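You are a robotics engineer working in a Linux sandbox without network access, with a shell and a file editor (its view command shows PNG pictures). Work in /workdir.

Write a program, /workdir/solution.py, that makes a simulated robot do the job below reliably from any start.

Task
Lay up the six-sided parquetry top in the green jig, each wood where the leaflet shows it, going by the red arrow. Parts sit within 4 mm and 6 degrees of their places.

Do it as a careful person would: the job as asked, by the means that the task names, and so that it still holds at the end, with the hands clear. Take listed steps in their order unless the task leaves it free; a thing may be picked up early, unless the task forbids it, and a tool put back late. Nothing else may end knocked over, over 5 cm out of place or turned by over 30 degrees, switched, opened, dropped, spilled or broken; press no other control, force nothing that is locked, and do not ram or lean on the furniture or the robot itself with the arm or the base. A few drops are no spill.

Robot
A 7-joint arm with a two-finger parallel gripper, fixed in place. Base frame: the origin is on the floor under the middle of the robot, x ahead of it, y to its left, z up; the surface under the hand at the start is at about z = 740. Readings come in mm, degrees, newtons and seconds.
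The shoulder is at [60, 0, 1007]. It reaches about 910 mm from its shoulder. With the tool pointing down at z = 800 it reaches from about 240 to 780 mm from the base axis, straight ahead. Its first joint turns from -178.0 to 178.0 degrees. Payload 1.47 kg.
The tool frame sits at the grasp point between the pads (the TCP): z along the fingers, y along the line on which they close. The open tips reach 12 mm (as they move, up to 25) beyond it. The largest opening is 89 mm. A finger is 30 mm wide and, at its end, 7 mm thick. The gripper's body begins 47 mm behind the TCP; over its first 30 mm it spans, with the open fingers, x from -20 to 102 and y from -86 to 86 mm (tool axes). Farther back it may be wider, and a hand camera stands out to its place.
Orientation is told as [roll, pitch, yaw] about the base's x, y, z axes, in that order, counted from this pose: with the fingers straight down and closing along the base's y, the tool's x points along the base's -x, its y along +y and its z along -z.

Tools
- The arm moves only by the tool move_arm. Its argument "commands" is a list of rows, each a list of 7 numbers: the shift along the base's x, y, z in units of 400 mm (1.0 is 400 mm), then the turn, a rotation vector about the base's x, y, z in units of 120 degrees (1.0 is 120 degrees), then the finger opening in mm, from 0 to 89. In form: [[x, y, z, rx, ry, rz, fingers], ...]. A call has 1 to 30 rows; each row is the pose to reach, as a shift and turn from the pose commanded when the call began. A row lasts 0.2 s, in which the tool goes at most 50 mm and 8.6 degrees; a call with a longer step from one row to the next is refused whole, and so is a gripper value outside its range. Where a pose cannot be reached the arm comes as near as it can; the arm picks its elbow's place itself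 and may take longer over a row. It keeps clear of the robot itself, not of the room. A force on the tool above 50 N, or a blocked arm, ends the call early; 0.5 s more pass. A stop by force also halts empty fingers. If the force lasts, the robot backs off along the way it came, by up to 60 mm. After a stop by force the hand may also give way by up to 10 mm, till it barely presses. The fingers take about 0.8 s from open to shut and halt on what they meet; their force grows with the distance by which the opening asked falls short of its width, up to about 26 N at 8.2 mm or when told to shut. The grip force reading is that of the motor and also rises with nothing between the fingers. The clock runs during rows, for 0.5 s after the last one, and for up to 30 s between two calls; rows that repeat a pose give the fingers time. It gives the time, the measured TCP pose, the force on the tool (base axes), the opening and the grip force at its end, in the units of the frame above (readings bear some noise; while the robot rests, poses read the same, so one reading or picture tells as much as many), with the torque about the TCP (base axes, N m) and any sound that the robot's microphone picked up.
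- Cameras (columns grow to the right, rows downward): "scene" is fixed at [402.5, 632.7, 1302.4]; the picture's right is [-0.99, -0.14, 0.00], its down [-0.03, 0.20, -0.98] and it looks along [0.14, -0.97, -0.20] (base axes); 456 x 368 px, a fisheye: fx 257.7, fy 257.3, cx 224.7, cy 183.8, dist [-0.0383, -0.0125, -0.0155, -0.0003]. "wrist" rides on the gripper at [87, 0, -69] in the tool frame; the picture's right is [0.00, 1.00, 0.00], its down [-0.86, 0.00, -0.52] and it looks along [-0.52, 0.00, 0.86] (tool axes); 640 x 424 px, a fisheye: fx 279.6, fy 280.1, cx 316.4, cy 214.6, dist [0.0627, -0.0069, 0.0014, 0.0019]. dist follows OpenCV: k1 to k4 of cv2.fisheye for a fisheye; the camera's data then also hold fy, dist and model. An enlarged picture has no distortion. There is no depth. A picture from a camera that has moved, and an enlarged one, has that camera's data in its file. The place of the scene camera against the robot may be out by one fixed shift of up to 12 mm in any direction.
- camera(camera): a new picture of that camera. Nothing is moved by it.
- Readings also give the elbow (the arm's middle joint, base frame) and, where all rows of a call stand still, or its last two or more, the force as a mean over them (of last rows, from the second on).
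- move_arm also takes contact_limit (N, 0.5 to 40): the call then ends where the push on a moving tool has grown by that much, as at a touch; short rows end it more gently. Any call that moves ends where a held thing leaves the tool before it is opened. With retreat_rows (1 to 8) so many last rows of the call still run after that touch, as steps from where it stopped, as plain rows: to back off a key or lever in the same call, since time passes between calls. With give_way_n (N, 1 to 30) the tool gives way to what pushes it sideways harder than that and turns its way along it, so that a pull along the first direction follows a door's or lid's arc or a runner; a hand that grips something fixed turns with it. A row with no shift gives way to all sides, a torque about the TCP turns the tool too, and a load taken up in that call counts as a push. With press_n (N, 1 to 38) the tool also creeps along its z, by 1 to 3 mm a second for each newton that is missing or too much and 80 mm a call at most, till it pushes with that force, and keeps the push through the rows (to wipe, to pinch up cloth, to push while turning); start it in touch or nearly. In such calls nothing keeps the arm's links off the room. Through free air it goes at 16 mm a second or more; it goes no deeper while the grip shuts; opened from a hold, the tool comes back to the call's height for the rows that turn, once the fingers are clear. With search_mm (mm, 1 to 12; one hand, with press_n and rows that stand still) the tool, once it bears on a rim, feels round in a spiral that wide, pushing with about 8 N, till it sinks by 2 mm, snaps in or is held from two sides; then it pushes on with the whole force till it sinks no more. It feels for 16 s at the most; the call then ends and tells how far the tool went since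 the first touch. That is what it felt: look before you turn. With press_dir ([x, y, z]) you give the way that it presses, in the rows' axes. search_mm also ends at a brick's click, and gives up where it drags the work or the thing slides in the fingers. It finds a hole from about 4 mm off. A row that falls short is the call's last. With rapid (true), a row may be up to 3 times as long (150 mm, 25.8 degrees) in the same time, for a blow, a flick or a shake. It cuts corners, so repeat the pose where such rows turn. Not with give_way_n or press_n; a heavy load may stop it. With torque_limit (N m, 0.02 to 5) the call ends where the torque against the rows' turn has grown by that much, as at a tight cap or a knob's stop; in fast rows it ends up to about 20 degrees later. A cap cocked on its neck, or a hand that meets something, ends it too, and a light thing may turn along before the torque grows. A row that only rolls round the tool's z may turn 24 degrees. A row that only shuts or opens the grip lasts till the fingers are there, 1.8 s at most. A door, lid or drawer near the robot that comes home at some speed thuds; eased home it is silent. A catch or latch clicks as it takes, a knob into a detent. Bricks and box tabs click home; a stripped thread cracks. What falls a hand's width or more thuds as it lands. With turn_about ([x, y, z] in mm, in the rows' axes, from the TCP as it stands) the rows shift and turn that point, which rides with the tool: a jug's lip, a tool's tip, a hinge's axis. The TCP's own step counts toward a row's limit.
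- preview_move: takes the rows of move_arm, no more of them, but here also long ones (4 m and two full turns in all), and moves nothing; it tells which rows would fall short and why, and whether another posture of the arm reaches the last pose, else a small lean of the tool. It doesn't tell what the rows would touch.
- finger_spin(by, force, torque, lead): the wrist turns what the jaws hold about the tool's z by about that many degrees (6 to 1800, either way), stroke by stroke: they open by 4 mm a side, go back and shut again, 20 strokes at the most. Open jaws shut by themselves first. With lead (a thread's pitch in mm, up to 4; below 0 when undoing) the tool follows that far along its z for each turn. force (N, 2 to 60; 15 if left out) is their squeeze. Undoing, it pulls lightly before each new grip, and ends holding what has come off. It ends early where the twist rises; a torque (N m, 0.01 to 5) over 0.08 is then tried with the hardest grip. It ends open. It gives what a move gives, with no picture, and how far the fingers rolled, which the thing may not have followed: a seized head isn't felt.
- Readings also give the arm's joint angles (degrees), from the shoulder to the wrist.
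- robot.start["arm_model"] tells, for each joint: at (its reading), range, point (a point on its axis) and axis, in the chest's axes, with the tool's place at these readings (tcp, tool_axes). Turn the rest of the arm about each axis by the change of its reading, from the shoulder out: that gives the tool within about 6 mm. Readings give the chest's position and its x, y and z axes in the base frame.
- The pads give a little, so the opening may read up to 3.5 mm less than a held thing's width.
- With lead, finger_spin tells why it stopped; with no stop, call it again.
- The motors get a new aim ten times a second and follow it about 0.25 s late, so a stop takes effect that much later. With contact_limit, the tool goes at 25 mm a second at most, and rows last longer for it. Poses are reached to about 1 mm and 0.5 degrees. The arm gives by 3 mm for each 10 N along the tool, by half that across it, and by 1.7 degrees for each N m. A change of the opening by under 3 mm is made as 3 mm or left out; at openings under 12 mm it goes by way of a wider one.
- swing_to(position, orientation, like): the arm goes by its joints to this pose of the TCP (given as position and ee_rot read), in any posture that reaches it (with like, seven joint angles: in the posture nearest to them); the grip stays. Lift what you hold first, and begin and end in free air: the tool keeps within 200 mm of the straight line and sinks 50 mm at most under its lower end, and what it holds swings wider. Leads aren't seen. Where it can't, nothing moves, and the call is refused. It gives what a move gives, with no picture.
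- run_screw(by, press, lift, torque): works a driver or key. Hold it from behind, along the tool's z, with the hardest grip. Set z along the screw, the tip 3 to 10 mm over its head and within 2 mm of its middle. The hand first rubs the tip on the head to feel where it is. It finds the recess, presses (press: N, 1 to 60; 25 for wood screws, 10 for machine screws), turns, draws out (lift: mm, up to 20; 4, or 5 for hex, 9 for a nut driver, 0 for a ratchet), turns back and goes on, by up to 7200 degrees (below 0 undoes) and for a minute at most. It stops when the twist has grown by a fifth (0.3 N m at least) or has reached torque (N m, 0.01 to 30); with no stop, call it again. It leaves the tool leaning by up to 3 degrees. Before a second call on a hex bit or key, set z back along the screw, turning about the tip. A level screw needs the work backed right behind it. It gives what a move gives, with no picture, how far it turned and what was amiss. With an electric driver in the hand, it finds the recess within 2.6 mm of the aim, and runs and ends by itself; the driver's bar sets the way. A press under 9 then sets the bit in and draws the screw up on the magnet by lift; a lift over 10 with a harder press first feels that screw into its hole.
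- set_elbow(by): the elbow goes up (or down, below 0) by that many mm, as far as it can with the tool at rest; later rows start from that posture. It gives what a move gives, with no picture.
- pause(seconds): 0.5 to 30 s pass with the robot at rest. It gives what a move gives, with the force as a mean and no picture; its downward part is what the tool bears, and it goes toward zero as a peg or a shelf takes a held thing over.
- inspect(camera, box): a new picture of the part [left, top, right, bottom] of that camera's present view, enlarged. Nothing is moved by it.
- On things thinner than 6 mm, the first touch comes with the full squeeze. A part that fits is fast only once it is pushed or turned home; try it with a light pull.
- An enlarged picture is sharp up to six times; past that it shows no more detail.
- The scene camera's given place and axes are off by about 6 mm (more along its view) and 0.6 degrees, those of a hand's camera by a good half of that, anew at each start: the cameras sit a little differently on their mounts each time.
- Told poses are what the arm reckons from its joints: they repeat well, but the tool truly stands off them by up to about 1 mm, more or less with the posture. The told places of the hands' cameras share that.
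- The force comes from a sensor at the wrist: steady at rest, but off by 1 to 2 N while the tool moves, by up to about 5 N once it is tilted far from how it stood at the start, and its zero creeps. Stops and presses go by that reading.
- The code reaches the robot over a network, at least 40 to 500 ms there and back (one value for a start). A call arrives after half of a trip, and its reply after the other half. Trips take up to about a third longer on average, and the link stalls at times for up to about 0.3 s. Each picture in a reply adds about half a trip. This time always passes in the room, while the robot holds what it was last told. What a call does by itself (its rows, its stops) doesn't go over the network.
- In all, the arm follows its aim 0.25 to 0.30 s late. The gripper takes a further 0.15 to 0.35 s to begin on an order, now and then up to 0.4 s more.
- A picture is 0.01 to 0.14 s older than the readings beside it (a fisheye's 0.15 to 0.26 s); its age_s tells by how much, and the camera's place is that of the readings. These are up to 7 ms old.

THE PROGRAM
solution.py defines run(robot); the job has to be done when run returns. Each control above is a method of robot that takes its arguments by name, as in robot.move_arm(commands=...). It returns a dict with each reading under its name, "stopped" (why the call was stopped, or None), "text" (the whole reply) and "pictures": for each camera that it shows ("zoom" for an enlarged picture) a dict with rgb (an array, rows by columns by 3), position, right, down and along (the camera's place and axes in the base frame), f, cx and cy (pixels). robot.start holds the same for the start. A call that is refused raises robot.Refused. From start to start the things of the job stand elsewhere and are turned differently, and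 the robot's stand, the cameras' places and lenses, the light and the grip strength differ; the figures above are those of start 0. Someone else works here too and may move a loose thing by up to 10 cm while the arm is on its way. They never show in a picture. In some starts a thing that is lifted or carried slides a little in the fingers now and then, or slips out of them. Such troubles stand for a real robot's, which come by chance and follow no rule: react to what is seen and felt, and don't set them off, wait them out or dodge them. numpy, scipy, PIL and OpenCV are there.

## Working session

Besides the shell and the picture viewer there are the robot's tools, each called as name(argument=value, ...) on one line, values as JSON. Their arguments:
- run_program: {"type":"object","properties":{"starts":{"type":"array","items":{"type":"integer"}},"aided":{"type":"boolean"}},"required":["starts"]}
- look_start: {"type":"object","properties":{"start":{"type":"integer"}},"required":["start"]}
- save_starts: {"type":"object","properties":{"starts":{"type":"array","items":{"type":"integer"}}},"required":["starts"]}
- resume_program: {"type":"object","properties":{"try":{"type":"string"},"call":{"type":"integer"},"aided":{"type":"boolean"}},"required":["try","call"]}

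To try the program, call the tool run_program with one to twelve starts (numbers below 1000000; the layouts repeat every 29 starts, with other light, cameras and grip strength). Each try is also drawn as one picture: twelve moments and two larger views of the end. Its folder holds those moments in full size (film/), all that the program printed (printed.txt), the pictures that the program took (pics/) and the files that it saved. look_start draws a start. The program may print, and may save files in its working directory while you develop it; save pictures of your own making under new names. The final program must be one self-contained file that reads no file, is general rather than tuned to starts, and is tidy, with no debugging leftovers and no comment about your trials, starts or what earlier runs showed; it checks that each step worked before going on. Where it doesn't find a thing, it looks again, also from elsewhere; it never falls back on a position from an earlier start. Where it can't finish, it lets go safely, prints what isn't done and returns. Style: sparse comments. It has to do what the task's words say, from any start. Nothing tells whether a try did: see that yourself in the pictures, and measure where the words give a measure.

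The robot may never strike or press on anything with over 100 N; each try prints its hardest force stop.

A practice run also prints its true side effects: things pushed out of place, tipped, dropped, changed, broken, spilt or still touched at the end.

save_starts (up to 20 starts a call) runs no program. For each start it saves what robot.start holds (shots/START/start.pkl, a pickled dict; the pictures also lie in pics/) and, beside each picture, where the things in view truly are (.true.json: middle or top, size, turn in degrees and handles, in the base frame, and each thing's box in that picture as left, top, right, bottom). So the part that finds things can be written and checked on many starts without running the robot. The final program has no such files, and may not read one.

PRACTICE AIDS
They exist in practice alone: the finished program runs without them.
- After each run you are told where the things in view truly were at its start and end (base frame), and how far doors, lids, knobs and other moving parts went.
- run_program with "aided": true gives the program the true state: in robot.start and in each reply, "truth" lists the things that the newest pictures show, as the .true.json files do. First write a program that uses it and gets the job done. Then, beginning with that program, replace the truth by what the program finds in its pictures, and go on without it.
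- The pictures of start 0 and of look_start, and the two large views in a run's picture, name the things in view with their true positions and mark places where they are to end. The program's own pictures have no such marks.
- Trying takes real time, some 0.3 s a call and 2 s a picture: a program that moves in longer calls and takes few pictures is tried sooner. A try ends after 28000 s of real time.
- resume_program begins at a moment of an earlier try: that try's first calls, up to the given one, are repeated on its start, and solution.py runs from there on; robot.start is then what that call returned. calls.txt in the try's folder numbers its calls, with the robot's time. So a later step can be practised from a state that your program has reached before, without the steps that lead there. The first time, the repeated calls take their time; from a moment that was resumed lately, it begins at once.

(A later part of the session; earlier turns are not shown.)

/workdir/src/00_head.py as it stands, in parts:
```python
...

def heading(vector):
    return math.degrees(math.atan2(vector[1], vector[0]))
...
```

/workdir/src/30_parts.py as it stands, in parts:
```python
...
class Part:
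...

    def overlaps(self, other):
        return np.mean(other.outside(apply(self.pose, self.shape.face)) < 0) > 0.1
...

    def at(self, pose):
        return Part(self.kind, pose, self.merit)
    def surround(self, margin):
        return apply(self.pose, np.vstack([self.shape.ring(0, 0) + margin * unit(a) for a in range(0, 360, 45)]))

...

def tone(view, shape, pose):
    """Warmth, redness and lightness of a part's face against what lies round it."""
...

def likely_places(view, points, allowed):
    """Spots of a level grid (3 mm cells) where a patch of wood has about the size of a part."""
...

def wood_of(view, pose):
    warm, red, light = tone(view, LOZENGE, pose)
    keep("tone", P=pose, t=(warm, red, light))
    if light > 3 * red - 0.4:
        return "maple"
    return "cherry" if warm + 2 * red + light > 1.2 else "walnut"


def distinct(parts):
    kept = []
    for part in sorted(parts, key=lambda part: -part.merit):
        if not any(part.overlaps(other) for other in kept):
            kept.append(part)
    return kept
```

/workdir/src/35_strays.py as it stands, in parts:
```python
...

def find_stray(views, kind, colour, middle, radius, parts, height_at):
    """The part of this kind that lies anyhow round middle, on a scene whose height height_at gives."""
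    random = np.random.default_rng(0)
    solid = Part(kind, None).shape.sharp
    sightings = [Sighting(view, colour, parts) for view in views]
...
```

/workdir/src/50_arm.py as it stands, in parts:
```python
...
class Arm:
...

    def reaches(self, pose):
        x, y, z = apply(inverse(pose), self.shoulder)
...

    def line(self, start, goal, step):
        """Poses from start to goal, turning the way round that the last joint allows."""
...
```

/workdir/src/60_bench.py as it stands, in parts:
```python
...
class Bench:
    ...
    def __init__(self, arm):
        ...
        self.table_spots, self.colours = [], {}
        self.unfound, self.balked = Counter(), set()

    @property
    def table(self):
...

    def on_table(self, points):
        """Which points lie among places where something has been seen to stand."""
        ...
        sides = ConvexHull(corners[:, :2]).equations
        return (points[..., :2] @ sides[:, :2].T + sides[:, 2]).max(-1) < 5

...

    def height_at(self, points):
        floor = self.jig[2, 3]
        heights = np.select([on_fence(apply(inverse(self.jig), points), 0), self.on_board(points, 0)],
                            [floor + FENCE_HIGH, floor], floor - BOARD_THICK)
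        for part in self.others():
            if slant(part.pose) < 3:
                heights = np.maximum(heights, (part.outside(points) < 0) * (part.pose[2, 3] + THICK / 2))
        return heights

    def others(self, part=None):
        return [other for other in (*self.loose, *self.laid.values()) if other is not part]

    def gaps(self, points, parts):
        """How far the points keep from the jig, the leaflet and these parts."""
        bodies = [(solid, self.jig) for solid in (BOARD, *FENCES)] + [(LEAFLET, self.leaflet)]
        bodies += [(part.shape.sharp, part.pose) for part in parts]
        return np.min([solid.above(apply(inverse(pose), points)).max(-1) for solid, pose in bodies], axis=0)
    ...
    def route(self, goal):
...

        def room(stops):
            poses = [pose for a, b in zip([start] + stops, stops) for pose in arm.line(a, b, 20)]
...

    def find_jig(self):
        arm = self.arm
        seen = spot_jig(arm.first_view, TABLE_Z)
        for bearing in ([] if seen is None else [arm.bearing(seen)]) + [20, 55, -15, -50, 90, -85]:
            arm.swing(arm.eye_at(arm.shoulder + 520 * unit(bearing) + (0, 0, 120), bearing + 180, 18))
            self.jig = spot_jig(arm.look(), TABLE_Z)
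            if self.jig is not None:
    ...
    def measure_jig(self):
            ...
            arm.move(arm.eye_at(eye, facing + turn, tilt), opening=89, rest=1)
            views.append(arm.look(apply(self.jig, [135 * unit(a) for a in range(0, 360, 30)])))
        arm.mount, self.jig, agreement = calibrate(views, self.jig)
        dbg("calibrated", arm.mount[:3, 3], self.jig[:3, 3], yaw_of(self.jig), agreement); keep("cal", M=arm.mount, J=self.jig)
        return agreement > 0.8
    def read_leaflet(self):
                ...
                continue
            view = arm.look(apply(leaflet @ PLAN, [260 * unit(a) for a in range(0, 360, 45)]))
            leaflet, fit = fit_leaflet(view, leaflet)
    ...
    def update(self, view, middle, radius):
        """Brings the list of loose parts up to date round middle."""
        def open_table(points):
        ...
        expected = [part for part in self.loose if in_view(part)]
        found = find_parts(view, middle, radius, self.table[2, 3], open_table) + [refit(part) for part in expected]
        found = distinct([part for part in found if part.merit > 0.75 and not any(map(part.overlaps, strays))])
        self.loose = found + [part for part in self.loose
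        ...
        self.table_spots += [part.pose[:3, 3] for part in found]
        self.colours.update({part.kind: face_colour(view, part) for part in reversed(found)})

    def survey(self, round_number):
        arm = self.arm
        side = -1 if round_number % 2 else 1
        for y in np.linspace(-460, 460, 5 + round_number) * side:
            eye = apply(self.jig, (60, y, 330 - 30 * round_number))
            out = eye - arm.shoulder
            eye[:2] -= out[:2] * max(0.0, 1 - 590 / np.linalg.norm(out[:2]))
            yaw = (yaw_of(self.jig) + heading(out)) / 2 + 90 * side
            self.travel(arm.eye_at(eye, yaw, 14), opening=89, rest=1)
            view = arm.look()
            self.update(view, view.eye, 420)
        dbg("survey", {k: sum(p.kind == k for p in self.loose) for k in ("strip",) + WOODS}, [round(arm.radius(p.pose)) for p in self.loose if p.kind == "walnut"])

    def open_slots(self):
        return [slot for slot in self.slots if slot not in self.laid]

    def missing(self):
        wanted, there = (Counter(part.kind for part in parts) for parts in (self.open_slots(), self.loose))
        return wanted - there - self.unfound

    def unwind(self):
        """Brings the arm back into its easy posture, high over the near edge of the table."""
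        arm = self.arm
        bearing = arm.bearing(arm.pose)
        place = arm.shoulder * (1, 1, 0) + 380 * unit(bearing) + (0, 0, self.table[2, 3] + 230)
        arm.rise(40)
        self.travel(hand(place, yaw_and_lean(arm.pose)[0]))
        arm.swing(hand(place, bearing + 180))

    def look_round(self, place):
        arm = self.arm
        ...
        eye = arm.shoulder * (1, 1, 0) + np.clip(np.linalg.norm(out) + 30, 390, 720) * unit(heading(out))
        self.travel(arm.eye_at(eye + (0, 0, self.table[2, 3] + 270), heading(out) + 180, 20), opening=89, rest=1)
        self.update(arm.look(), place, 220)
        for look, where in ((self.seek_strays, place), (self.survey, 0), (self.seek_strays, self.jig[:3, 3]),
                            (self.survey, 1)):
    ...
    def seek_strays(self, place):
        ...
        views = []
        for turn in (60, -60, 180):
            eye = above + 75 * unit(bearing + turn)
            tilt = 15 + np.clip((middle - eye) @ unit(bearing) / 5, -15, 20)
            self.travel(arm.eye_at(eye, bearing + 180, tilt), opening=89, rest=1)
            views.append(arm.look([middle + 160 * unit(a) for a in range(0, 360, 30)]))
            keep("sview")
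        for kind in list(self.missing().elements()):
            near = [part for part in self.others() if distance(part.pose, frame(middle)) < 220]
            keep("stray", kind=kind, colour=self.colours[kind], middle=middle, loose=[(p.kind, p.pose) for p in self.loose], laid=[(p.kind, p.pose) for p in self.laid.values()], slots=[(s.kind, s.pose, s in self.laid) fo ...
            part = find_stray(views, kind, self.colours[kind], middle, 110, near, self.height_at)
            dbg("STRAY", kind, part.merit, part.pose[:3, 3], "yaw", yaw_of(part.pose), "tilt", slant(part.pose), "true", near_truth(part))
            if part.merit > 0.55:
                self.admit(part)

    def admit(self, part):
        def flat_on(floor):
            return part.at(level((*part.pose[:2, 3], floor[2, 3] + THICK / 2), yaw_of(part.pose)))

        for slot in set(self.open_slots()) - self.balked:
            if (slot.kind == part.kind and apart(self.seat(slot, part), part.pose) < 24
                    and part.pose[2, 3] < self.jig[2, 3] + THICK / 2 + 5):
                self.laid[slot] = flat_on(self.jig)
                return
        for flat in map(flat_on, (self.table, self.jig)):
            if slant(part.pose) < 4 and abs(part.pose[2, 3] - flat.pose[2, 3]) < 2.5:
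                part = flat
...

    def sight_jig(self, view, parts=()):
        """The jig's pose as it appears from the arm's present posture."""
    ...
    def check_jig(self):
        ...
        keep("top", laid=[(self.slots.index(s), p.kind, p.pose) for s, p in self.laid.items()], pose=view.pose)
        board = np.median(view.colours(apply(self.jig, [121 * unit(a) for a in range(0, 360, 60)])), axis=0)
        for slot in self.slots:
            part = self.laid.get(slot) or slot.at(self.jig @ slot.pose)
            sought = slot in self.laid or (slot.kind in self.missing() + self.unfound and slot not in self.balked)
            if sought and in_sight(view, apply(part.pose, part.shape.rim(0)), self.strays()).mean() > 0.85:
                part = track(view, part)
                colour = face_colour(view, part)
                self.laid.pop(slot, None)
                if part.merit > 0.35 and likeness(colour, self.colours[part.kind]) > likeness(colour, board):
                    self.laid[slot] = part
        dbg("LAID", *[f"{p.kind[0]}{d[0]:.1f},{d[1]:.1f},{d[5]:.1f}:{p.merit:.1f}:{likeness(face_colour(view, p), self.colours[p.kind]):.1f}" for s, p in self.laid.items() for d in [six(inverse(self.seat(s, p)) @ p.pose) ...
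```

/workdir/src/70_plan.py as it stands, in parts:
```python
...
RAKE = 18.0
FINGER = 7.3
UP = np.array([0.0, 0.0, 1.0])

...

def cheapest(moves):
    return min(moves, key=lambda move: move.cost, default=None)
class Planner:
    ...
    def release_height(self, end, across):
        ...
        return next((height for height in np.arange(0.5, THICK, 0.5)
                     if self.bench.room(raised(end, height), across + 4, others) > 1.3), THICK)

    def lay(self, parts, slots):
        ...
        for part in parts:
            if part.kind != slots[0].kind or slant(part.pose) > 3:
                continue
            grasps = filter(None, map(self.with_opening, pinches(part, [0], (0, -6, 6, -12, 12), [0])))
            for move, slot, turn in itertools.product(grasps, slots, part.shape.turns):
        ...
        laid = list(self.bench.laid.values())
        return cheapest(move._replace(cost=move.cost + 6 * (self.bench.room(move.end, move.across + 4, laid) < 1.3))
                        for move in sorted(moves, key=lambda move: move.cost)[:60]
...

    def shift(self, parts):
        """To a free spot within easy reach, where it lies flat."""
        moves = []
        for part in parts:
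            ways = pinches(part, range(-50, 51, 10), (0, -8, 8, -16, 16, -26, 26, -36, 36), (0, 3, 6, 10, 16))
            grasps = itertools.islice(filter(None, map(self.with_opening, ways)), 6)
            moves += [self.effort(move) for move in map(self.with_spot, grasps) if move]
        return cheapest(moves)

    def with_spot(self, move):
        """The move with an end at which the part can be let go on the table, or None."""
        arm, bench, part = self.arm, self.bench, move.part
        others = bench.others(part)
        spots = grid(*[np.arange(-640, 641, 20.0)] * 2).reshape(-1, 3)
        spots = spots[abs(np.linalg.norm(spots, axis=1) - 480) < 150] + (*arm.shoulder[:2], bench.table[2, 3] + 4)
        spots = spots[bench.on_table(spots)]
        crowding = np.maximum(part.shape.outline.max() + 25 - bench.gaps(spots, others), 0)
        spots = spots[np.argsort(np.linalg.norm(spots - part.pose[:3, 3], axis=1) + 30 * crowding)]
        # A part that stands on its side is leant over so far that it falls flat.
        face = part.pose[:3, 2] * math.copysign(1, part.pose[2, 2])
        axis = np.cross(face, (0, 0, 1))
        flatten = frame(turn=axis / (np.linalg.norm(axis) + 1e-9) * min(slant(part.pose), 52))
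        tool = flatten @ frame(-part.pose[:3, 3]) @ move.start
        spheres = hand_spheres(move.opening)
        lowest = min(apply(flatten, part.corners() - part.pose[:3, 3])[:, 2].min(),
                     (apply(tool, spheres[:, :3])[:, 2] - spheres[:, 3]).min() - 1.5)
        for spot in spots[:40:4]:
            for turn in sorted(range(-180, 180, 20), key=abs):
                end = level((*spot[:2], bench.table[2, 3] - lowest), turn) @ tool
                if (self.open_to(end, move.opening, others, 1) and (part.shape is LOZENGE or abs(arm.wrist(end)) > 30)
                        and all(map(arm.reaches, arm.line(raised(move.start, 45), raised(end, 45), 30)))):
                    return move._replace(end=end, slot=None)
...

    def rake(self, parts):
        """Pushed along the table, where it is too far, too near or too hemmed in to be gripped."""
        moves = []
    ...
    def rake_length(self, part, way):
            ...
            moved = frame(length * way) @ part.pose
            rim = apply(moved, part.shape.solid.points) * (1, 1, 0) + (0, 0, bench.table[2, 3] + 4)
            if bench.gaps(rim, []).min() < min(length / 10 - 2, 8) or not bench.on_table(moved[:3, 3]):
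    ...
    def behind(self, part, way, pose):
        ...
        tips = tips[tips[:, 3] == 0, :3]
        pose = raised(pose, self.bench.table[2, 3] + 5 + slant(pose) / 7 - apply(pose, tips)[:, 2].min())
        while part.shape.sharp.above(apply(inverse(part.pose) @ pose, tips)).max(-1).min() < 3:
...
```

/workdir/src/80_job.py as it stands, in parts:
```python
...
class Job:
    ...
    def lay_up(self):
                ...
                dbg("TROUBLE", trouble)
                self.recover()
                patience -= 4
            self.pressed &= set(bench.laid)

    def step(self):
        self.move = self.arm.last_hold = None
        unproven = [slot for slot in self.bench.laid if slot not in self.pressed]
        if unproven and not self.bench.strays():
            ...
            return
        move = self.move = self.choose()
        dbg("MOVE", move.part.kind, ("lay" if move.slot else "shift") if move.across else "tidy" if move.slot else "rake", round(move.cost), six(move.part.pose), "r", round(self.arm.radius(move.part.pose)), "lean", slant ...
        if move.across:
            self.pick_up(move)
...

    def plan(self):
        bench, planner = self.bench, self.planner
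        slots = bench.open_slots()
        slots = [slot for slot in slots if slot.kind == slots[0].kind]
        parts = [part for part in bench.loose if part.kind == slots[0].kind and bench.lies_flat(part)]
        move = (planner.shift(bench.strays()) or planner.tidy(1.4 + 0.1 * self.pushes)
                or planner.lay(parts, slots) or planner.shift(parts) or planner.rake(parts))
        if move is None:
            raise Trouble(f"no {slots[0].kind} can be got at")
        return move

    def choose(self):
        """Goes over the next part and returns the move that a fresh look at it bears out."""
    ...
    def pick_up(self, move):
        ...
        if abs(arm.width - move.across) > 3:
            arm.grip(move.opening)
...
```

```bash
cd /workdir && python3 - <<'EOF'
exec(open('/workdir/dev/load.py').read())
ims=[]
for i in range(29):
    s=pickle.load(open(f'/workdir/shots/{i}/start.pkl','rb'))
    ims.append(cv2.resize(s['pictures']['wrist']['rgb'],(256,170),interpolation=cv2.INTER_AREA))
tile(ims,6)
EOF
```

```text
(no output)
```

View /tmp/a.png

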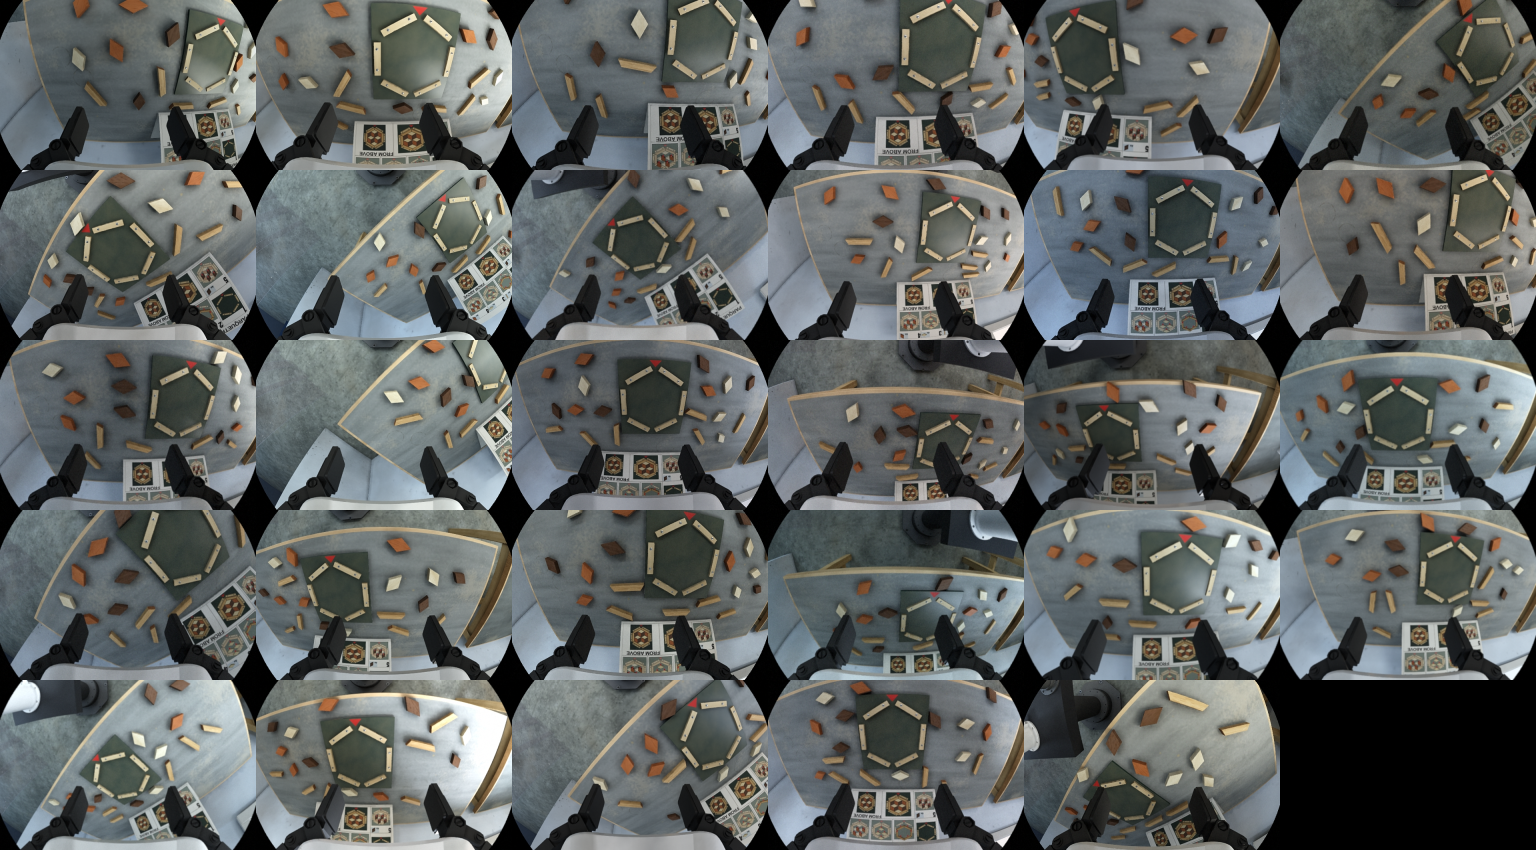

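```bash
cd /workdir && cat > dev/t24.py <<'EOF'
exec(open('/workdir/dev/load.py').read())
D=[]
for r in sorted(sum([glob.glob('/workdir/runs/'+a+'*') for a in sys.argv[2:]],[])):
    r=r.split('/')[-1];K,V=load(r)
    s=int(r.split('start')[1]); T=truth(s)
    c=[k for k in K if k['tag']=='cal']
    if not c: continue
    M=c[-1]['M'];J=c[-1]['J']
    for k in K:
        if k['tag']=='tone':
            t=min(T,key=lambda t:np.linalg.norm(np.array(t['centre'])[:2]-k['P'][:2,3]))
            if np.linalg.norm(np.array(t['centre'])[:2]-k['P'][:2,3])<4 and abs(wrap(t['yaw']-yaw_of(k['P']),180))<6:
                v=k['view'](M);m=fit_merit(v,LOZENGE,k['P'])
                if m<0.72: continue
                f=apply(k['P'],LOZENGE.face)
                ring=apply(k['P'],[q*unit(a) for a in range(0,360,6) for q in (60,72,90,120)])
                L=apply(inverse(J),ring);onb=(L[:,0]>BOARD_X[0]-8)&(L[:,0]<BOARD_X[1]+8)&(abs(L[:,1])<BOARD_Y+8)
                D.append(dict(r=r,n=k['n'],name=t['name'].split()[0],t=k['t'],face=v.colours(f[v.shows(f)]),ring=v.colours(ring),seen=v.shows(ring),onb=onb,m=m,P=k['P']))
pickle.dump(D,open(f'/workdir/dev/tones_{sys.argv[1]}.pkl','wb'))
for w in WOODS:
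    d=[x for x in D if x['name']==w];t=np.array([x['t'] for x in d])
    a=t[:,2]-3*t[:,1]+0.4;b=t[:,0]+2*t[:,1]+t[:,2]-1.2
    print(w,len(d),'maple-d',np.percentile(a,[0,1,50,99,100]),'cherry-d',np.percentile(b,[0,1,50,99,100]),'red',np.percentile(t[:,1],[0,1,50,99,100]),'warm',np.percentile(t[:,0],[0,1,50,99,100]))
    for i in (a.argmax(),a.argmin(),b.argmax(),b.argmin()): print('    ',d[i]['r'],d[i]['n'],t[i],round(d[i]['m'],2))
EOF
time python3 dev/t24.py a 011 012
```

```text
maple 502 maple-d [0.43 0.47 0.57 0.84 0.9 ] cherry-d [-0.94 -0.81 -0.44 -0.26 -0.15] red [-0.02  0.03  0.07  0.1   0.12] warm [-0.07  0.03  0.19  0.27  0.29]
     011_start9 28 [-0.07 -0.02  0.45] 1.0
     012_start2 593 [0.26 0.1  0.32] 1.0
     012_start8 70 [0.21 0.09 0.66] 1.0
     012_start1 68 [-0.04  0.03  0.25] 0.88
cherry 577 maple-d [-1.53 -1.49 -1.28 -0.8  -0.56] cherry-d [0.2  0.32 0.61 1.08 1.14] red [0.4  0.43 0.51 0.56 0.56] warm [0.66 0.74 0.95 1.02 1.07]
     012_start2 30 [0.66 0.4  0.24] 1.0
     011_start10 407 [ 1.    0.55 -0.29] 1.0
     012_start5 460 [1.07 0.56 0.15] 1.0
     011_start9 32 [ 0.75  0.41 -0.16] 1.0
walnut 278 maple-d [-1.28 -1.27 -0.99 -0.33  0.45] cherry-d [-0.89 -0.87 -0.59 -0.16  0.58] red [0.22 0.23 0.3  0.35 0.35] warm [0.32 0.33 0.51 0.61 0.61]
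     012_start8 735 [0.32 0.27 0.85] 1.0
     012_start6 234 [ 0.59  0.34 -0.65] 1.0
     012_start8 492 [0.44 0.32 0.7 ] 1.0
     012_start8 30 [ 0.32  0.23 -0.46] 1.0
real	0m17.115s
user	0m15.914s
sys	0m0.801s
```

```bash
cd /workdir && cat > dev/t25.py <<'EOF'
exec(open('/workdir/dev/load.py').read())
D=sum([pickle.load(open(f,'rb')) for f in glob.glob('/workdir/dev/tones_*.pkl')],[])
for i in [int(x.split('/')[-1]) for x in glob.glob('/workdir/shots/*')]:
    v=start_view(i)
    for t in json.load(open(f'/workdir/shots/{i}/pics/000_wrist.true.json'))['things']:
        w=t['name'].split()[0]
        if w in WOODS:
            P,_=adjust(part_matcher(v,LOZENGE),level(t['centre'],t['yaw']),FLAT,(10,7,4,2));m=fit_merit(v,LOZENGE,P)
            if m<0.75: continue
            f=apply(P,LOZENGE.face);ring=apply(P,[q*unit(a) for a in range(0,360,6) for q in (60,72,90,120)])
            D.append(dict(r=f's{i}',n=0,name=w,face=v.colours(f[v.shows(f)]),ring=v.colours(ring),seen=v.shows(ring)))
def feat(d,mode):
    R=d['ring'].reshape(60,4,3);S=d['seen'].reshape(60,4)
    if mode==0: a=np.median(R[:,1][S[:,1]],axis=0)
    if mode==1: a=np.percentile(R[:,1][S[:,1]],70,axis=0)
    if mode==2:
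        r=R[:,1][S[:,1]];a=np.median(r[r[:,2]>=np.median(r[:,2])],axis=0)
    if mode==3:
        r=R[:,1][S[:,1]];a=np.median(r[warmth(r)<=np.median(warmth(r))],axis=0)
    f=np.median(d['face'],axis=0)
    return [m(f)-m(a) for m in (warmth,redness,lightness)]
y=np.array([d['name'] for d in D]);print(len(D))
for mode in (0,2,3):
    X=np.array([feat(d,mode) for d in D])
    print('mode',mode)
    for w in WOODS: print('  ',w,X[y==w].min(0),np.median(X[y==w],axis=0),X[y==w].max(0))
    for A,B in ((y=='maple',y!='maple'),(y=='cherry',y=='walnut')):
        best=max(((( X[A]@c).min()-(X[B]@c).max())/((X[A]@c).std()+(X[y=='walnut']@c).std()),c,(X[A]@c).min(),(X[B]@c).max()) for c in itertools.product((-2,-1,-.5,0,.5,1,2),(-4,-3,-2,-1,0,1,2,3,4),(0.5,1)))
        print('  ',best)
EOF
time python3 dev/t25.py
```

```text
1586
mode 0
   maple [-0.07 -0.03  0.2 ] [0.19 0.07 0.4 ] [0.29 0.12 0.67]
   cherry [ 0.49  0.33 -0.39] [ 0.95  0.51 -0.15] [1.06 0.57 0.41]
   walnut [ 0.31  0.21 -0.7 ] [ 0.51  0.3  -0.49] [0.62 0.36 0.8 ]
   (np.float64(1.7093972801241253), (0.5, -4, 0.5), np.float64(-0.12622825801372528), np.float64(-0.4692835360765457))
   (np.float64(-0.07862608559871674), (2, 4, 0.5), np.float64(2.322634220123291), np.float64(2.3568992614746094))
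mode 2
   maple [ 0.   -0.01  0.09] [0.19 0.07 0.35] [0.28 0.11 0.55]
   cherry [ 0.47  0.33 -0.45] [ 0.94  0.51 -0.21] [ 1.03  0.57 -0.04]
   walnut [ 0.32  0.21 -0.79] [ 0.51  0.3  -0.56] [ 0.62  0.35 -0.33]
   (np.float64(4.2773325573303165), (1, -4, 0.5), np.float64(-0.05780467391014099), np.float64(-0.6696335971355438))
   (np.float64(1.475667790469299), (-0.5, 2, 0.5), np.float64(0.26192304491996765), np.float64(0.14773207902908325))
mode 3
   maple [0.01 0.01 0.19] [0.21 0.08 0.43] [0.32 0.12 0.8 ]
   cherry [ 0.51  0.34 -0.38] [ 0.97  0.52 -0.15] [1.06 0.59 0.73]
   walnut [ 0.35  0.21 -0.69] [ 0.53  0.31 -0.5 ] [0.64 0.4  0.69]
   (np.float64(3.809014644746236), (1, -4, 0.5), np.float64(-0.029391363263130188), np.float64(-0.6371933817863464))
   (np.float64(-1.6604490956470959), (2, 4, 0.5), np.float64(2.3817739486694336), np.float64(3.1204434633255005))
real	0m6.269s
user	0m5.642s
sys	0m0.111s
```

```bash
cd /workdir && cat >> dev/t25.py <<'EOF'
X=np.array([feat(d,2) for d in D])
im=np.full((500,1000,3),255,'u1');col=dict(maple=(0,160,0),cherry=(0,0,255),walnut=(0,0,0))
for x,w in zip(X,y):
    cv2.circle(im,(int(50+x[1]*700),int(200-x[2]*330)),2,col[w],-1);cv2.circle(im,(int(550+x[1]*700),int(470-x[0]*420)),2,col[w],-1)
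cv2.line(im,(0,200),(500,200),(200,200,200));cv2.line(im,(50,0),(50,500),(200,200,200))
cv2.imwrite('/tmp/a.png',im)
for k in (1,2,3,4): print(k,[(round(float((X[y==w]@(0,k,1)).min()),2),round(float((X[y==w]@(0,k,1)).max()),2)) for w in WOODS[1:]])
EOF
python3 dev/t25.py | tail -4
```

```text
1 [(0.0, 0.45), (-0.47, -0.08)]
2 [(0.33, 0.98), (-0.18, 0.19)]
3 [(0.67, 1.53), (0.05, 0.51)]
4 [(1.0, 2.08), (0.28, 0.85)]
```

View /tmp/a.png

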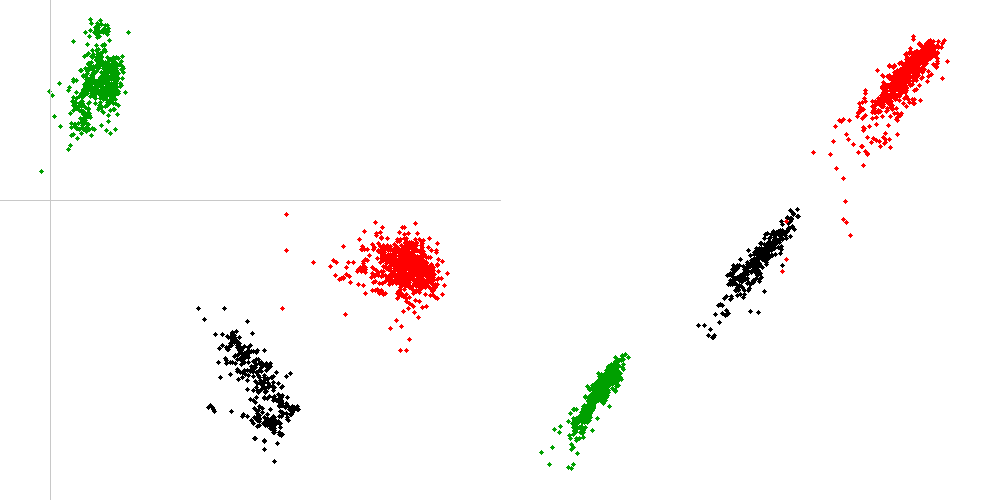

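```bash
cd /workdir && cp -r src /tmp/src_before_ctx && python3 - <<'EOF'
exec(open('/workdir/dev/ed.py').read())
# woods
cut('src/30_parts.py','def tone(view','def likely_places','')
cut('src/30_parts.py','def wood_of','def distinct','''def wood_of(view, pose):
    """Tells a lozenge's wood by its colour against the unshaded table round it."""
    face, around = (view.colours(points[view.shows(points)])
                    for points in (apply(pose, LOZENGE.face), apply(pose, circle(72, 60))))
    face, table = np.median(face, axis=0), np.median(around[around[:, 2] >= np.median(around[:, 2])], axis=0)
    red, light = (measure(face) - measure(table) for measure in (redness, lightness))
    keep("tone", P=pose, t=(0, red, light))
    if light > 2 * red - 0.25:
        return "maple"
    return "cherry" if light + 2.5 * red > 0.5 else "walnut"


''')
sub('src/00_head.py','def heading(vector):','''def circle(radius, count=12):
    return np.array([radius * unit(360 * k / count) for k in range(count)])


def heading(vector):''')
sub('src/30_parts.py','np.vstack([self.shape.ring(0, 0) + margin * unit(a) for a in range(0, 360, 45)])','np.vstack([self.shape.ring(0, 0) + shift for shift in circle(margin, 8)])')
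sub('src/60_bench.py','[135 * unit(a) for a in range(0, 360, 30)]','circle(135)',2)
sub('src/60_bench.py','[260 * unit(a) for a in range(0, 360, 45)]','circle(260, 8)')
sub('src/60_bench.py','[middle + 160 * unit(a) for a in range(0, 360, 30)]','middle + circle(160)')
sub('src/30_parts.py','''    def overlaps(self, other):''','''    def height_at(self, points):
        """The height of its upper side over these points, or 0 beside it."""
        faces = self.shape.sharp.faces @ inverse(self.pose)
        rise = np.where(abs(faces[:, 2]) < 1e-6, 1e-6, faces[:, 2])
        heights = -(points[..., :2] @ faces[:, :2].T + faces[:, 3]) / rise
        top, bottom = heights[..., rise > 0].min(-1), heights[..., rise < 0].max(-1)
        return top * (top > bottom)

    def settled(self, floor_z):
        """The part resting at this height on the face that points down most."""
        normals = self.shape.sharp.faces[:, :3] @ self.pose[:3, :3].T
        pose = self.pose.copy()
        pose[:3, :3] = Rotation.align_vectors([(0, 0, -1)], [normals[normals[:, 2].argmin()]])[0].as_matrix() @ pose[:3, :3]
        return self.at(raised(pose, floor_z - self.at(pose).corners()[:, 2].min()))

    def overlaps(self, other):''')

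# arm
cut('src/50_arm.py','    def reaches(self','    def line(','''    def slack(self, pose):
        """How far the arm is from being fully stretched or folded."""
        x, y, z = apply(inverse(pose), self.shoulder)
        stretch = math.hypot(math.hypot(x, y) - WRIST_ASIDE, z + WRIST_BACK)
        return min(stretch - STRETCH[0], STRETCH[1] - stretch)

    def reaches(self, pose):
        return self.slack(pose) > 0 and abs(self.wrist(pose)) < 160

''')

# bench
cut('src/60_bench.py','        def room(stops):','    def find_jig','''        def margins(pose):
            return np.array([self.clearance(pose, arm.opening) - 30, arm.radius(pose) - 300, arm.slack(pose)])

        def room(stops):
            return min((margins(pose) - least).min() for a, b in zip([start] + stops, stops) for pose in arm.line(a, b, 20))

        least = np.minimum(margins(start), margins(goal)).clip(max=0) - (2, 7, 3)
        straight = arm.line(start, goal, 20)
        middle = inward(straight[len(straight) // 2], 420)
        routes = [[goal], [middle, goal], [inward(start, 450), goal], [inward(goal, 450), goal],
                  [inward(start, 450), middle, inward(goal, 450), goal]]
        return next((stops for stops in routes if room(stops) >= 0), None) or max(routes, key=room)

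    def travel(self, goal, **options):
        """Goes there through free air; True on arrival."""
        return self.arm.move(*self.route(goal), **options) and self.arm.off(goal) < 5

    def unwind(self):
        """Brings the arm back into its easy posture, high over the near edge of the table."""
        arm = self.arm
        bearing = arm.bearing(arm.pose)
        place = arm.shoulder * (1, 1, 0) + 380 * unit(bearing) + (0, 0, self.table[2, 3] + 230)
        arm.rise(40)
        self.travel(hand(place, yaw_and_lean(arm.pose)[0]))
        arm.swing(hand(place, bearing + 180))

    def look_from(self, eye, yaw, tilt, points=None):
        goal = self.arm.eye_at(eye, yaw, tilt)
        if not self.travel(goal, opening=89, rest=1):
            dbg("UNWIND")
            self.unwind()
            self.travel(goal, rest=1)
        return self.arm.look(points)

''')
cut('src/60_bench.py','''    def unwind(self):
        """Brings the arm back into its easy posture, high over the near edge of the table."""
        arm = self.arm
        bearing = arm.bearing(arm.pose)
        place = arm.shoulder * (1, 1, 0) + 380 * unit(bearing) + (0, 0, self.table[2, 3] + 230)
        arm.rise(40)
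        self.travel(hand(place, yaw_and_lean(arm.pose)[0]))
        arm.swing(hand(place, bearing + 180))

    def look_round''','    def look_round','')
sub('src/60_bench.py','''            self.travel(arm.eye_at(eye, yaw, 14), opening=89, rest=1)
            view = arm.look()
''','''            view = self.look_from(eye, yaw, 14)
''')
sub('src/60_bench.py','''        self.travel(arm.eye_at(eye + (0, 0, self.table[2, 3] + 270), heading(out) + 180, 20), opening=89, rest=1)
        self.update(arm.look(), place, 220)
''','''        self.update(self.look_from(eye + (0, 0, self.table[2, 3] + 270), heading(out) + 180, 20), place, 220)
''')
sub('src/60_bench.py','''            self.travel(arm.eye_at(eye, bearing + 180, tilt), opening=89, rest=1)
            views.append(arm.look(middle + circle(160)))
''','''            views.append(self.look_from(eye, bearing + 180, tilt, middle + circle(160)))
''')
sub('src/60_bench.py','''        arm = self.arm
        yaw = yaw_and_lean(arm.pose)[0]
        self.travel(arm.eye_at(self.jig[:3, 3] + (0, 0, 230) - 30 * unit(yaw), yaw, 15), opening=89, rest=1)
        view = arm.look(apply(self.jig, circle(135)))
''','''        yaw = yaw_and_lean(self.arm.pose)[0]
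        view = self.look_from(self.jig[:3, 3] + (0, 0, 230) - 30 * unit(yaw), yaw, 15, apply(self.jig, circle(135)))
''')
sub('src/60_bench.py','''        board = np.median(view.colours(apply(self.jig, [121 * unit(a) for a in range(0, 360, 60)])), axis=0)
''','')
sub('src/60_bench.py','''                colour = face_colour(view, part)
                self.laid.pop(slot, None)
                if part.merit > 0.35 and likeness(colour, self.colours[part.kind]) > likeness(colour, board):
''','''                wood, board = (likeness(face_colour(view, part), self.colours[kind]) for kind in (part.kind, "board"))
                self.laid.pop(slot, None)
                if part.merit > 0.35 and wood > board:
''')
sub('src/60_bench.py','''        dbg("calibrated"''','''        self.colours["board"] = np.median(views[0].colours(apply(self.jig, circle(60, 60))), axis=0)
        dbg("calibrated"''')
sub('src/60_bench.py','''        for part in self.others():
            if slant(part.pose) < 3:
                heights = np.maximum(heights, (part.outside(points) < 0) * (part.pose[2, 3] + THICK / 2))
        return heights
''','''        return np.max([heights] + [part.height_at(points) for part in self.others()], axis=0)
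''')
EOF
python3 -c "import scipy;print(scipy.__version__)"; grep -n "def look_round" -A52 src/60_bench.py | head -5
```

```text
1.16.1
218:    def look_round(self, place):
219-        arm = self.arm
220-        out = (place - arm.shoulder) * (1, 1, 0)
221-        eye = arm.shoulder * (1, 1, 0) + np.clip(np.linalg.norm(out) + 30, 390, 720) * unit(heading(out))
222-        self.update(self.look_from(eye + (0, 0, self.table[2, 3] + 270), heading(out) + 180, 20), place, 220)
```

```bash
cd /workdir && python3 - <<'EOF'
exec(open('/workdir/dev/ed.py').read())
cut('src/30_parts.py','def likely_places','def wood_of','''Patch = namedtuple("Patch", "score shape place yaw")


def wood_patches(view, middle, radius, floor_z, allowed):
    """Patches of wood of about a part's size within radius of middle, the clearest first."""
    span = np.arange(-radius - 80, radius + 80, 3.0)
    points = grid(middle[0] + span, middle[1] + span, floor_z + THICK / 2)
    rgb, seen = view.colours(points), view.shows(points)
    wanted = seen & allowed(points) & (np.linalg.norm(points[..., :2] - middle[:2], axis=-1) < radius)
    if not wanted.any():
        return []
    wood = warmth(rgb) + 0.25 * np.maximum(lightness(rgb), np.median(lightness(rgb)[seen]))
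    wood[~seen] = np.median(wood[seen])
    ground = cv2.medianBlur(np.clip(100 * wood, 0, 255).astype(np.uint8), 51) / 100
    wood = np.clip((wood - ground - 0.05) / 0.2, 0, 1).astype(np.float32)
    window = grid(*[np.arange(-27, 28) * 3.0] * 2)
    patches = []
    for shape in (LOZENGE, STRIP):
        scores = []
        for yaw in range(0, 180, 10):
            outside = shape.outside(apply(level((0, 0, 0), -yaw), window))
            inner, outer = outside < 0, (outside > 7) & (outside < 17)
            scores.append(cv2.filter2D(wood, -1, inner / inner.sum() - outer / outer.sum()))
        best, yaws = cv2.GaussianBlur(np.max(scores, axis=0), (0, 0), 1.0), 10 * np.argmax(scores, axis=0)
        peaks = (best > 0.3) & (best >= cv2.dilate(best, np.ones((9, 9)))) & wanted
        patches += [Patch(score, shape, place, yaw) for score, place, yaw in zip(best[peaks], points[peaks], yaws[peaks])]
    return sorted(patches, key=lambda patch: -patch.score)


def find_parts(view, patches):
    """The parts that lie flat at these patches."""
    parts = []
    for _, shape, place, yaw in patches:
        if any(part.merit > 0.9 and part.outside(place) < 0 for part in parts):
            continue
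        for turn in ((0, 180) if shape is STRIP else (0, 30, -30, 60, -60, 90)):
            pose, _ = adjust(part_matcher(view, shape), level(place, yaw + turn), FLAT, (10, 7, 4, 2))
            merit = fit_merit(view, shape, pose)
            if merit > 0.5:
                parts.append(Part("strip" if shape is STRIP else wood_of(view, pose), pose, merit))
            if merit > 0.95 and shape is LOZENGE:
                break
    return distinct(parts)


''')
sub('src/35_strays.py','def find_stray(views, kind, colour, middle, radius, parts, height_at):','def find_stray(views, kind, colour, middle, radius, parts, height_at, random):')
sub('src/35_strays.py','    random = np.random.default_rng(0)\n','')
sub('src/60_bench.py','near, self.height_at)','near, self.height_at, self.random)')
sub('src/60_bench.py','''        self.unfound, self.balked = Counter(), set()
''','''        self.unfound, self.balked = Counter(), set()
        self.random = np.random.default_rng(0)
''')
sub('src/60_bench.py','''    def on_table(self, points):''','''    def on_table(self, points, grow=5):''')
sub('src/60_bench.py','''sides[:, 2]).max(-1) < 5''','''sides[:, 2]).max(-1) < grow''')
sub('src/60_bench.py','''"""Brings the list of loose parts up to date round middle."""''','''"""Brings the list of loose parts up to date round middle, and returns the patches of wood seen there."""''')
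sub('src/60_bench.py','''        found = find_parts(view, middle, radius, self.table[2, 3], open_table) + [refit(part) for part in expected]
''','''        patches = wood_patches(view, middle, radius, self.table[2, 3], open_table)
        found = find_parts(view, patches) + [refit(part) for part in expected]
''')
sub('src/60_bench.py','''for part in reversed(found)})
''','''for part in reversed(found)})
        return patches
''')
cut('src/60_bench.py','    def survey(','    def open_slots','''    def survey(self, round_number):
        """Looks over the whole table; later rounds go closer and follow up wood that no part accounts for."""
        arm, patches = self.arm, []
        side = -1 if round_number % 2 else 1
        for y in np.linspace(-460, 460, 5 + round_number) * side:
            eye = apply(self.jig, (60, y, 330 - 30 * round_number))
            out = eye - arm.shoulder
            eye[:2] -= out[:2] * max(0.0, 1 - 590 / np.linalg.norm(out[:2]))
            view = self.look_from(eye, (yaw_of(self.jig) + heading(out)) / 2 + 90 * side, 14)
            patches += self.update(view, view.eye, 420)
        dbg("survey", {k: sum(p.kind == k for p in self.loose) for k in ("strip",) + WOODS}, [round(arm.radius(p.pose)) for p in self.loose if p.kind == "walnut"])
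        places = [patch.place for patch in sorted(patches, key=lambda patch: -patch.score)
                  if self.on_table(patch.place, 80) and all(part.outside(patch.place) > 12 for part in self.loose)]
        for _ in range(2 * round_number):
            if places and self.missing():
                self.seek_strays(places[0])
                places = [place for place in places if np.linalg.norm(place - places[0]) > 80]

''')
sub('src/60_bench.py','''        for kind in list(self.missing().elements()):
''','''        for kind in [kind for kind in self.missing().elements() if kind in self.colours]:
''')
sub('src/60_bench.py','''            if part.merit > 0.55:
''','''            if part.merit > (0.68 if part.shape is STRIP else 0.62):
''')
sub('src/60_bench.py','''        for turn in (60, -60, 180):
''','''        for turn in self.random.uniform(-30, 30) + np.array([60, -60, 180]):
''')
cut('src/60_bench.py','    def admit(','    def sight_jig','''    def admit(self, part):
        """Counts a found part as laid if it has fallen about into its slot, else as loose."""
        for slot in self.open_slots():
            if (slot.kind == part.kind and slot not in self.balked and apart(self.seat(slot, part), part.pose) < 24
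                    and part.pose[2, 3] < self.jig[2, 3] + THICK / 2 + 5):
                self.laid[slot] = part.settled(self.jig[2, 3])
                return
        rests = (part.settled(self.jig[2, 3] + height) for height in (-BOARD_THICK, 0, THICK))
        self.loose.append(next((rest for rest in rests if abs(rest.corners() - part.corners())[:, 2].max() < 4.5), part))

''')
sub('src/60_bench.py','''            sought = slot in self.laid or (slot.kind in self.missing() + self.unfound and slot not in self.balked)
''','''            sought = slot in self.laid or (slot.kind in self.missing() + self.unfound and slot not in self.balked)
''')

# planner
cut('src/70_plan.py','    def shift(','    def rake(','''    def shift(self, parts):
        """To a free spot within easy reach, where it lies flat."""
        moves = []
        for part in parts:
            ways = pinches(part, range(-50, 51, 10), (0, -8, 8, -16, 16, -26, 26, -36, 36), (0, 3, 6, 10, 16))
            grasps = itertools.islice(filter(None, map(self.with_opening, ways)), 6 + round(slant(part.pose)))
            grasps = [move._replace(cost=move.cost + release_pose(move)[0]) for move in grasps]
            grasps = sorted(grasps, key=lambda move: move.cost)[:6]
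            moves += [self.effort(move) for move in map(self.with_spot, grasps) if move]
        return cheapest(moves)

    def with_spot(self, move):
        """The move with an end at which the part can be let go on the table, or None."""
        arm, bench, part = self.arm, self.bench, move.part
        others = bench.others(part)
        spots = grid(*[np.arange(-640, 641, 20.0)] * 2).reshape(-1, 3)
        spots = spots[abs(np.linalg.norm(spots, axis=1) - 480) < 150] + (*arm.shoulder[:2], bench.table[2, 3] + 4)
        spots = spots[bench.on_table(spots)]
        crowding = np.maximum(part.shape.outline.max() + 25 - bench.gaps(spots, others), 0)
        spots = spots[np.argsort(np.linalg.norm(spots - part.pose[:3, 3], axis=1) + 30 * crowding)]
        _, tool = release_pose(move)
        for spot in spots[:80:4]:
            for turn in sorted(range(-180, 180, 20), key=abs):
                end = level((*spot[:2], bench.table[2, 3]), turn) @ tool
                if (self.open_to(end, move.across + RELEASE, others, 0.5)
                        and (part.shape is LOZENGE or abs(arm.wrist(end)) > 30)
                        and all(map(arm.reaches, arm.line(raised(move.start, 45), raised(end, 45), 30)))):
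                    return move._replace(end=end, slot=None)
        return None

''')
sub('src/70_plan.py','''def cheapest(''','''def release_pose(move):
    """A cost, and the tool's pose from a spot of the table at which the held part lies flat or will fall flat."""
    part, spheres, options = move.part, hand_spheres(move.across + RELEASE), []
    axis = np.cross(part.pose[:3, 2] * math.copysign(1, part.pose[2, 2]), UP)
    for tilt in np.arange(0, min(slant(part.pose), 34) + 1, 4):
        turn = frame(turn=axis / (np.linalg.norm(axis) + 1e-9) * (slant(part.pose) - tilt)) @ frame(-part.pose[:3, 3])
        bottom = apply(turn, part.corners())[:, 2].min()
        lowest = min(bottom, (apply(turn @ move.start, spheres[:, :3])[:, 2] - spheres[:, 3]).min() - 0.8)
        options.append((tilt + 10 * (bottom - lowest), raised(turn @ move.start, -lowest)))
    return min(options, key=lambda option: option[0])


def cheapest(''')
sub('src/70_plan.py','FINGER = 7.3\n','RELEASE = 4.3\nFINGER = 7.3\n')
sub('src/70_plan.py','across + 4, others','across + RELEASE, others')
sub('src/70_plan.py','raised(end, height), across + RELEASE, others) > 1.3','raised(end, height), across + RELEASE, others) > 1.2')
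sub('src/70_plan.py','move.across + 4, laid) < 1.3','move.across + RELEASE, laid) < 1.2')
sub('src/80_job.py','arm.grip(move.across + 4.3)','arm.grip(move.across + RELEASE)')
sub('src/80_job.py','''        arm.grip(move.opening)
        arm.rise(ABOVE)

    def set_down''','''        arm.grip(move.across + RELEASE)
        arm.move(arm.aim @ frame((0, 0, -24)), step=6)
        arm.rise(40)

    def set_down''')
EOF
cat dev/t14.py | head -40
```

```text
exec(open('/workdir/dev/load.py').read())
cal=pickle.load(open('/workdir/dev/cal007.pkl','rb'))
K,V=load('009_start20');c=[k for k in K if k['tag']=='cal'][0];l=[k for k in K if k['tag']=='leaf'][0]
plan=read_plan(l['view'](c['M']),l['L'])
([(p.kind[0],p.pose[:2,3].round(),round(yaw_of(p.pose))) for p in plan])
for i in map(int,sys.argv[1:]):
    class R: start=pickle.load(open(f'/workdir/shots/{i}/start.pkl','rb'))
    job=Job(R);b=job.bench;arm=job.arm
    b.jig=cal[i][1] if i in cal else spot_jig(arm.first_view,740)
    if b.jig is None: print(i,'no jig');continue
    b.leaflet=b.table@frame((260,0,0));b.slots=border_plan()+plan
    for t in truth(i):
        k='strip' if 'strip' in t['name'] else t['name'].split()[0]
        b.loose.append(Part(k,level((*t['centre'][:2],b.table[2,3]+10),t['yaw'])));b.table_spots.append(np.array(t['centre']))
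    out=[]
    for n in range(30):
        t=time.time()
        try: m=job.plan()
        except Trouble as e: out.append(str(e)+str([(round(arm.radius(p.pose))) for p in b.loose]));break
        kind='lay' if m.slot else 'shift' if m.across else 'rake'
        new=m.part.at(m.end@inverse(m.start)@m.part.pose)
        out.append(f"{m.part.kind[0]}{m.cost:.0f}" if m.slot else f"[{m.part.kind[0]} {kind} c{m.cost:.0f} r{arm.radius(m.part.pose):.0f}>{arm.radius(new.pose):.0f} lean{slant(m.start):.0f} w{arm.wrist(m.start):.0f} t{time.time()-t:.1f}]")
        b.loose.remove(m.part)
        if m.slot: b.laid[m.slot]=new
        else: b.loose.append(new)
        arm.pose=m.end
    print(i,*out)
```

```bash
cd /workdir && python3 - <<'EOF'
exec(open('/workdir/dev/ed.py').read())
sub('src/30_parts.py','''    def at(self, pose):''','''    def bottom(self):
        return self.corners()[:, 2].min()

    def at(self, pose):''')
sub('src/30_parts.py','self.at(pose).corners()[:, 2].min()','self.at(pose).bottom()')
sub('src/80_job.py','move.part.corners()[:, 2].min()','move.part.bottom()')
sub('src/70_plan.py','bottom = apply(turn, part.corners())[:, 2].min()','bottom = part.at(turn @ part.pose).bottom()')
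sub('src/70_plan.py','* (1, 1, 0) + (0, 0, bench.table[2, 3] + 4)','* (1, 1, 0) + (0, 0, part.bottom() + 4)')
sub('src/70_plan.py','raised(pose, self.bench.table[2, 3] + 5 + slant','raised(pose, part.bottom() + 5 + slant')
sub('src/70_plan.py','"""Pushed along the table, where','"""Pushed along, where')
cut('src/80_job.py','    def plan(self):','    def choose','''    def plan(self):
        bench, planner = self.bench, self.planner
        kind = next((slot.kind for slot in bench.open_slots()), "part")
        slots = [slot for slot in bench.open_slots() if slot.kind == kind]
        parts = [part for part in bench.loose if part.kind == kind and bench.lies_flat(part)]
        move = (planner.shift(bench.strays()) or planner.rake(bench.strays()) or planner.tidy(1.4 + 0.1 * self.pushes)
                or planner.lay(parts, slots) or planner.shift(parts) or planner.rake(parts))
        if move is None:
            raise Trouble(f"no {kind} can be got at")
        return move

''')
sub('src/70_plan.py','''            if part.kind != slots[0].kind or slant(part.pose) > 3:
                continue
''','')
sub('src/80_job.py','''        self.move = self.arm.last_hold = None
''','''        self.move, self.arm.last_hold = None, self.arm.pose
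''')
sub('src/80_job.py','''        move = self.move = self.choose()
''','''        move = self.move = self.choose()
        self.arm.last_hold = move.start
''')
cut('src/80_job.py','        if not self.put_aside():','    def put_aside','''        if not self.put_aside():
            self.let_go()
            here, before = arm.pose, arm.last_hold
            for share in np.linspace(0, 1, round(distance(here, before) / 160) + 1):
                if bench.missing():
                    bench.seek_strays(between(here, before, share)[:3, 3])
        bench.look_round(arm.last_hold[:3, 3])
        bench.check_jig()
        if bench.missing():
            bench.seek_strays(bench.jig[:3, 3])

''')
cut('src/80_job.py','def run(robot):','','''def run(robot):
    job = Job(robot)
    try:
        job.prepare()
        job.lay_up()
    except job.setbacks as trouble:
        with contextlib.suppress(*job.setbacks):
            job.let_go()
        left = Counter(slot.kind for slot in job.bench.slots if slot not in job.pressed)
        undone = ", ".join(f"{count} {kind}" for kind, count in left.items()) or "all parts"
        print(f"Stopped because {trouble}. Not laid: {undone}.")
''')
sub('src/80_job.py','''                self.recover()
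                patience -= 4
''','''                patience -= 4
                with contextlib.suppress(*self.setbacks):
                    self.recover()
''')
EOF
./build.sh && python3 dev/t14.py 0 19 && cat > dev/t26.py <<'EOF'
exec(open('/workdir/dev/t14.py').read().split('for i in map')[0])
i=1
class R: start=pickle.load(open(f'/workdir/shots/{i}/start.pkl','rb'))
job=Job(R);b=job.bench;arm=job.arm
b.jig=cal[i][1];b.leaflet=b.table@frame((260,0,0));b.slots=border_plan()+plan
for t in truth(i):
    k='strip' if 'strip' in t['name'] else t['name'].split()[0]
    b.loose.append(Part(k,level((*t['centre'][:2],b.table[2,3]+10),t['yaw'])));b.table_spots.append(np.array(t['centre']))
for j,p in enumerate(list(b.loose)):
    q=p.at(p.pose@frame(turn=(85,0,0) if p.kind=='strip' else 86*unit(30))).settled(b.table[2,3]);b.loose[j]=q
    t=time.time();m=job.plan();new=m.part.at(m.end@inverse(m.start)@m.part.pose)
    print(q.kind,round(arm.radius(q.pose)),round(slant(q.pose)),m.part is q,m.across,'cost %.0f lean %.0f>%.0f tilt %.0f drop %.1f t %.1f'%(m.cost,slant(m.start),slant(m.end),slant(new.pose),new.bottom()-b.table[2,3],time.time()-t),(inverse(m.start)@q.pose)[:3,3])
    b.loose[j]=p
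EOF
python3 dev/t26.py
```

```text
Traceback (most recent call last):
  File "/workdir/dev/t14.py", line 8, in <module>
    job=Job(R);b=job.bench;arm=job.arm
  File "/workdir/src/80_job.py", line 8, in __init__
    self.setbacks = (Trouble, robot.Refused)
                              ^^^^^^^^^^^^^
AttributeError: type object 'R' has no attribute 'Refused'
python3.13: can't open file '/workdir/dev/t26.py': [Errno 2] No such file or directory
```

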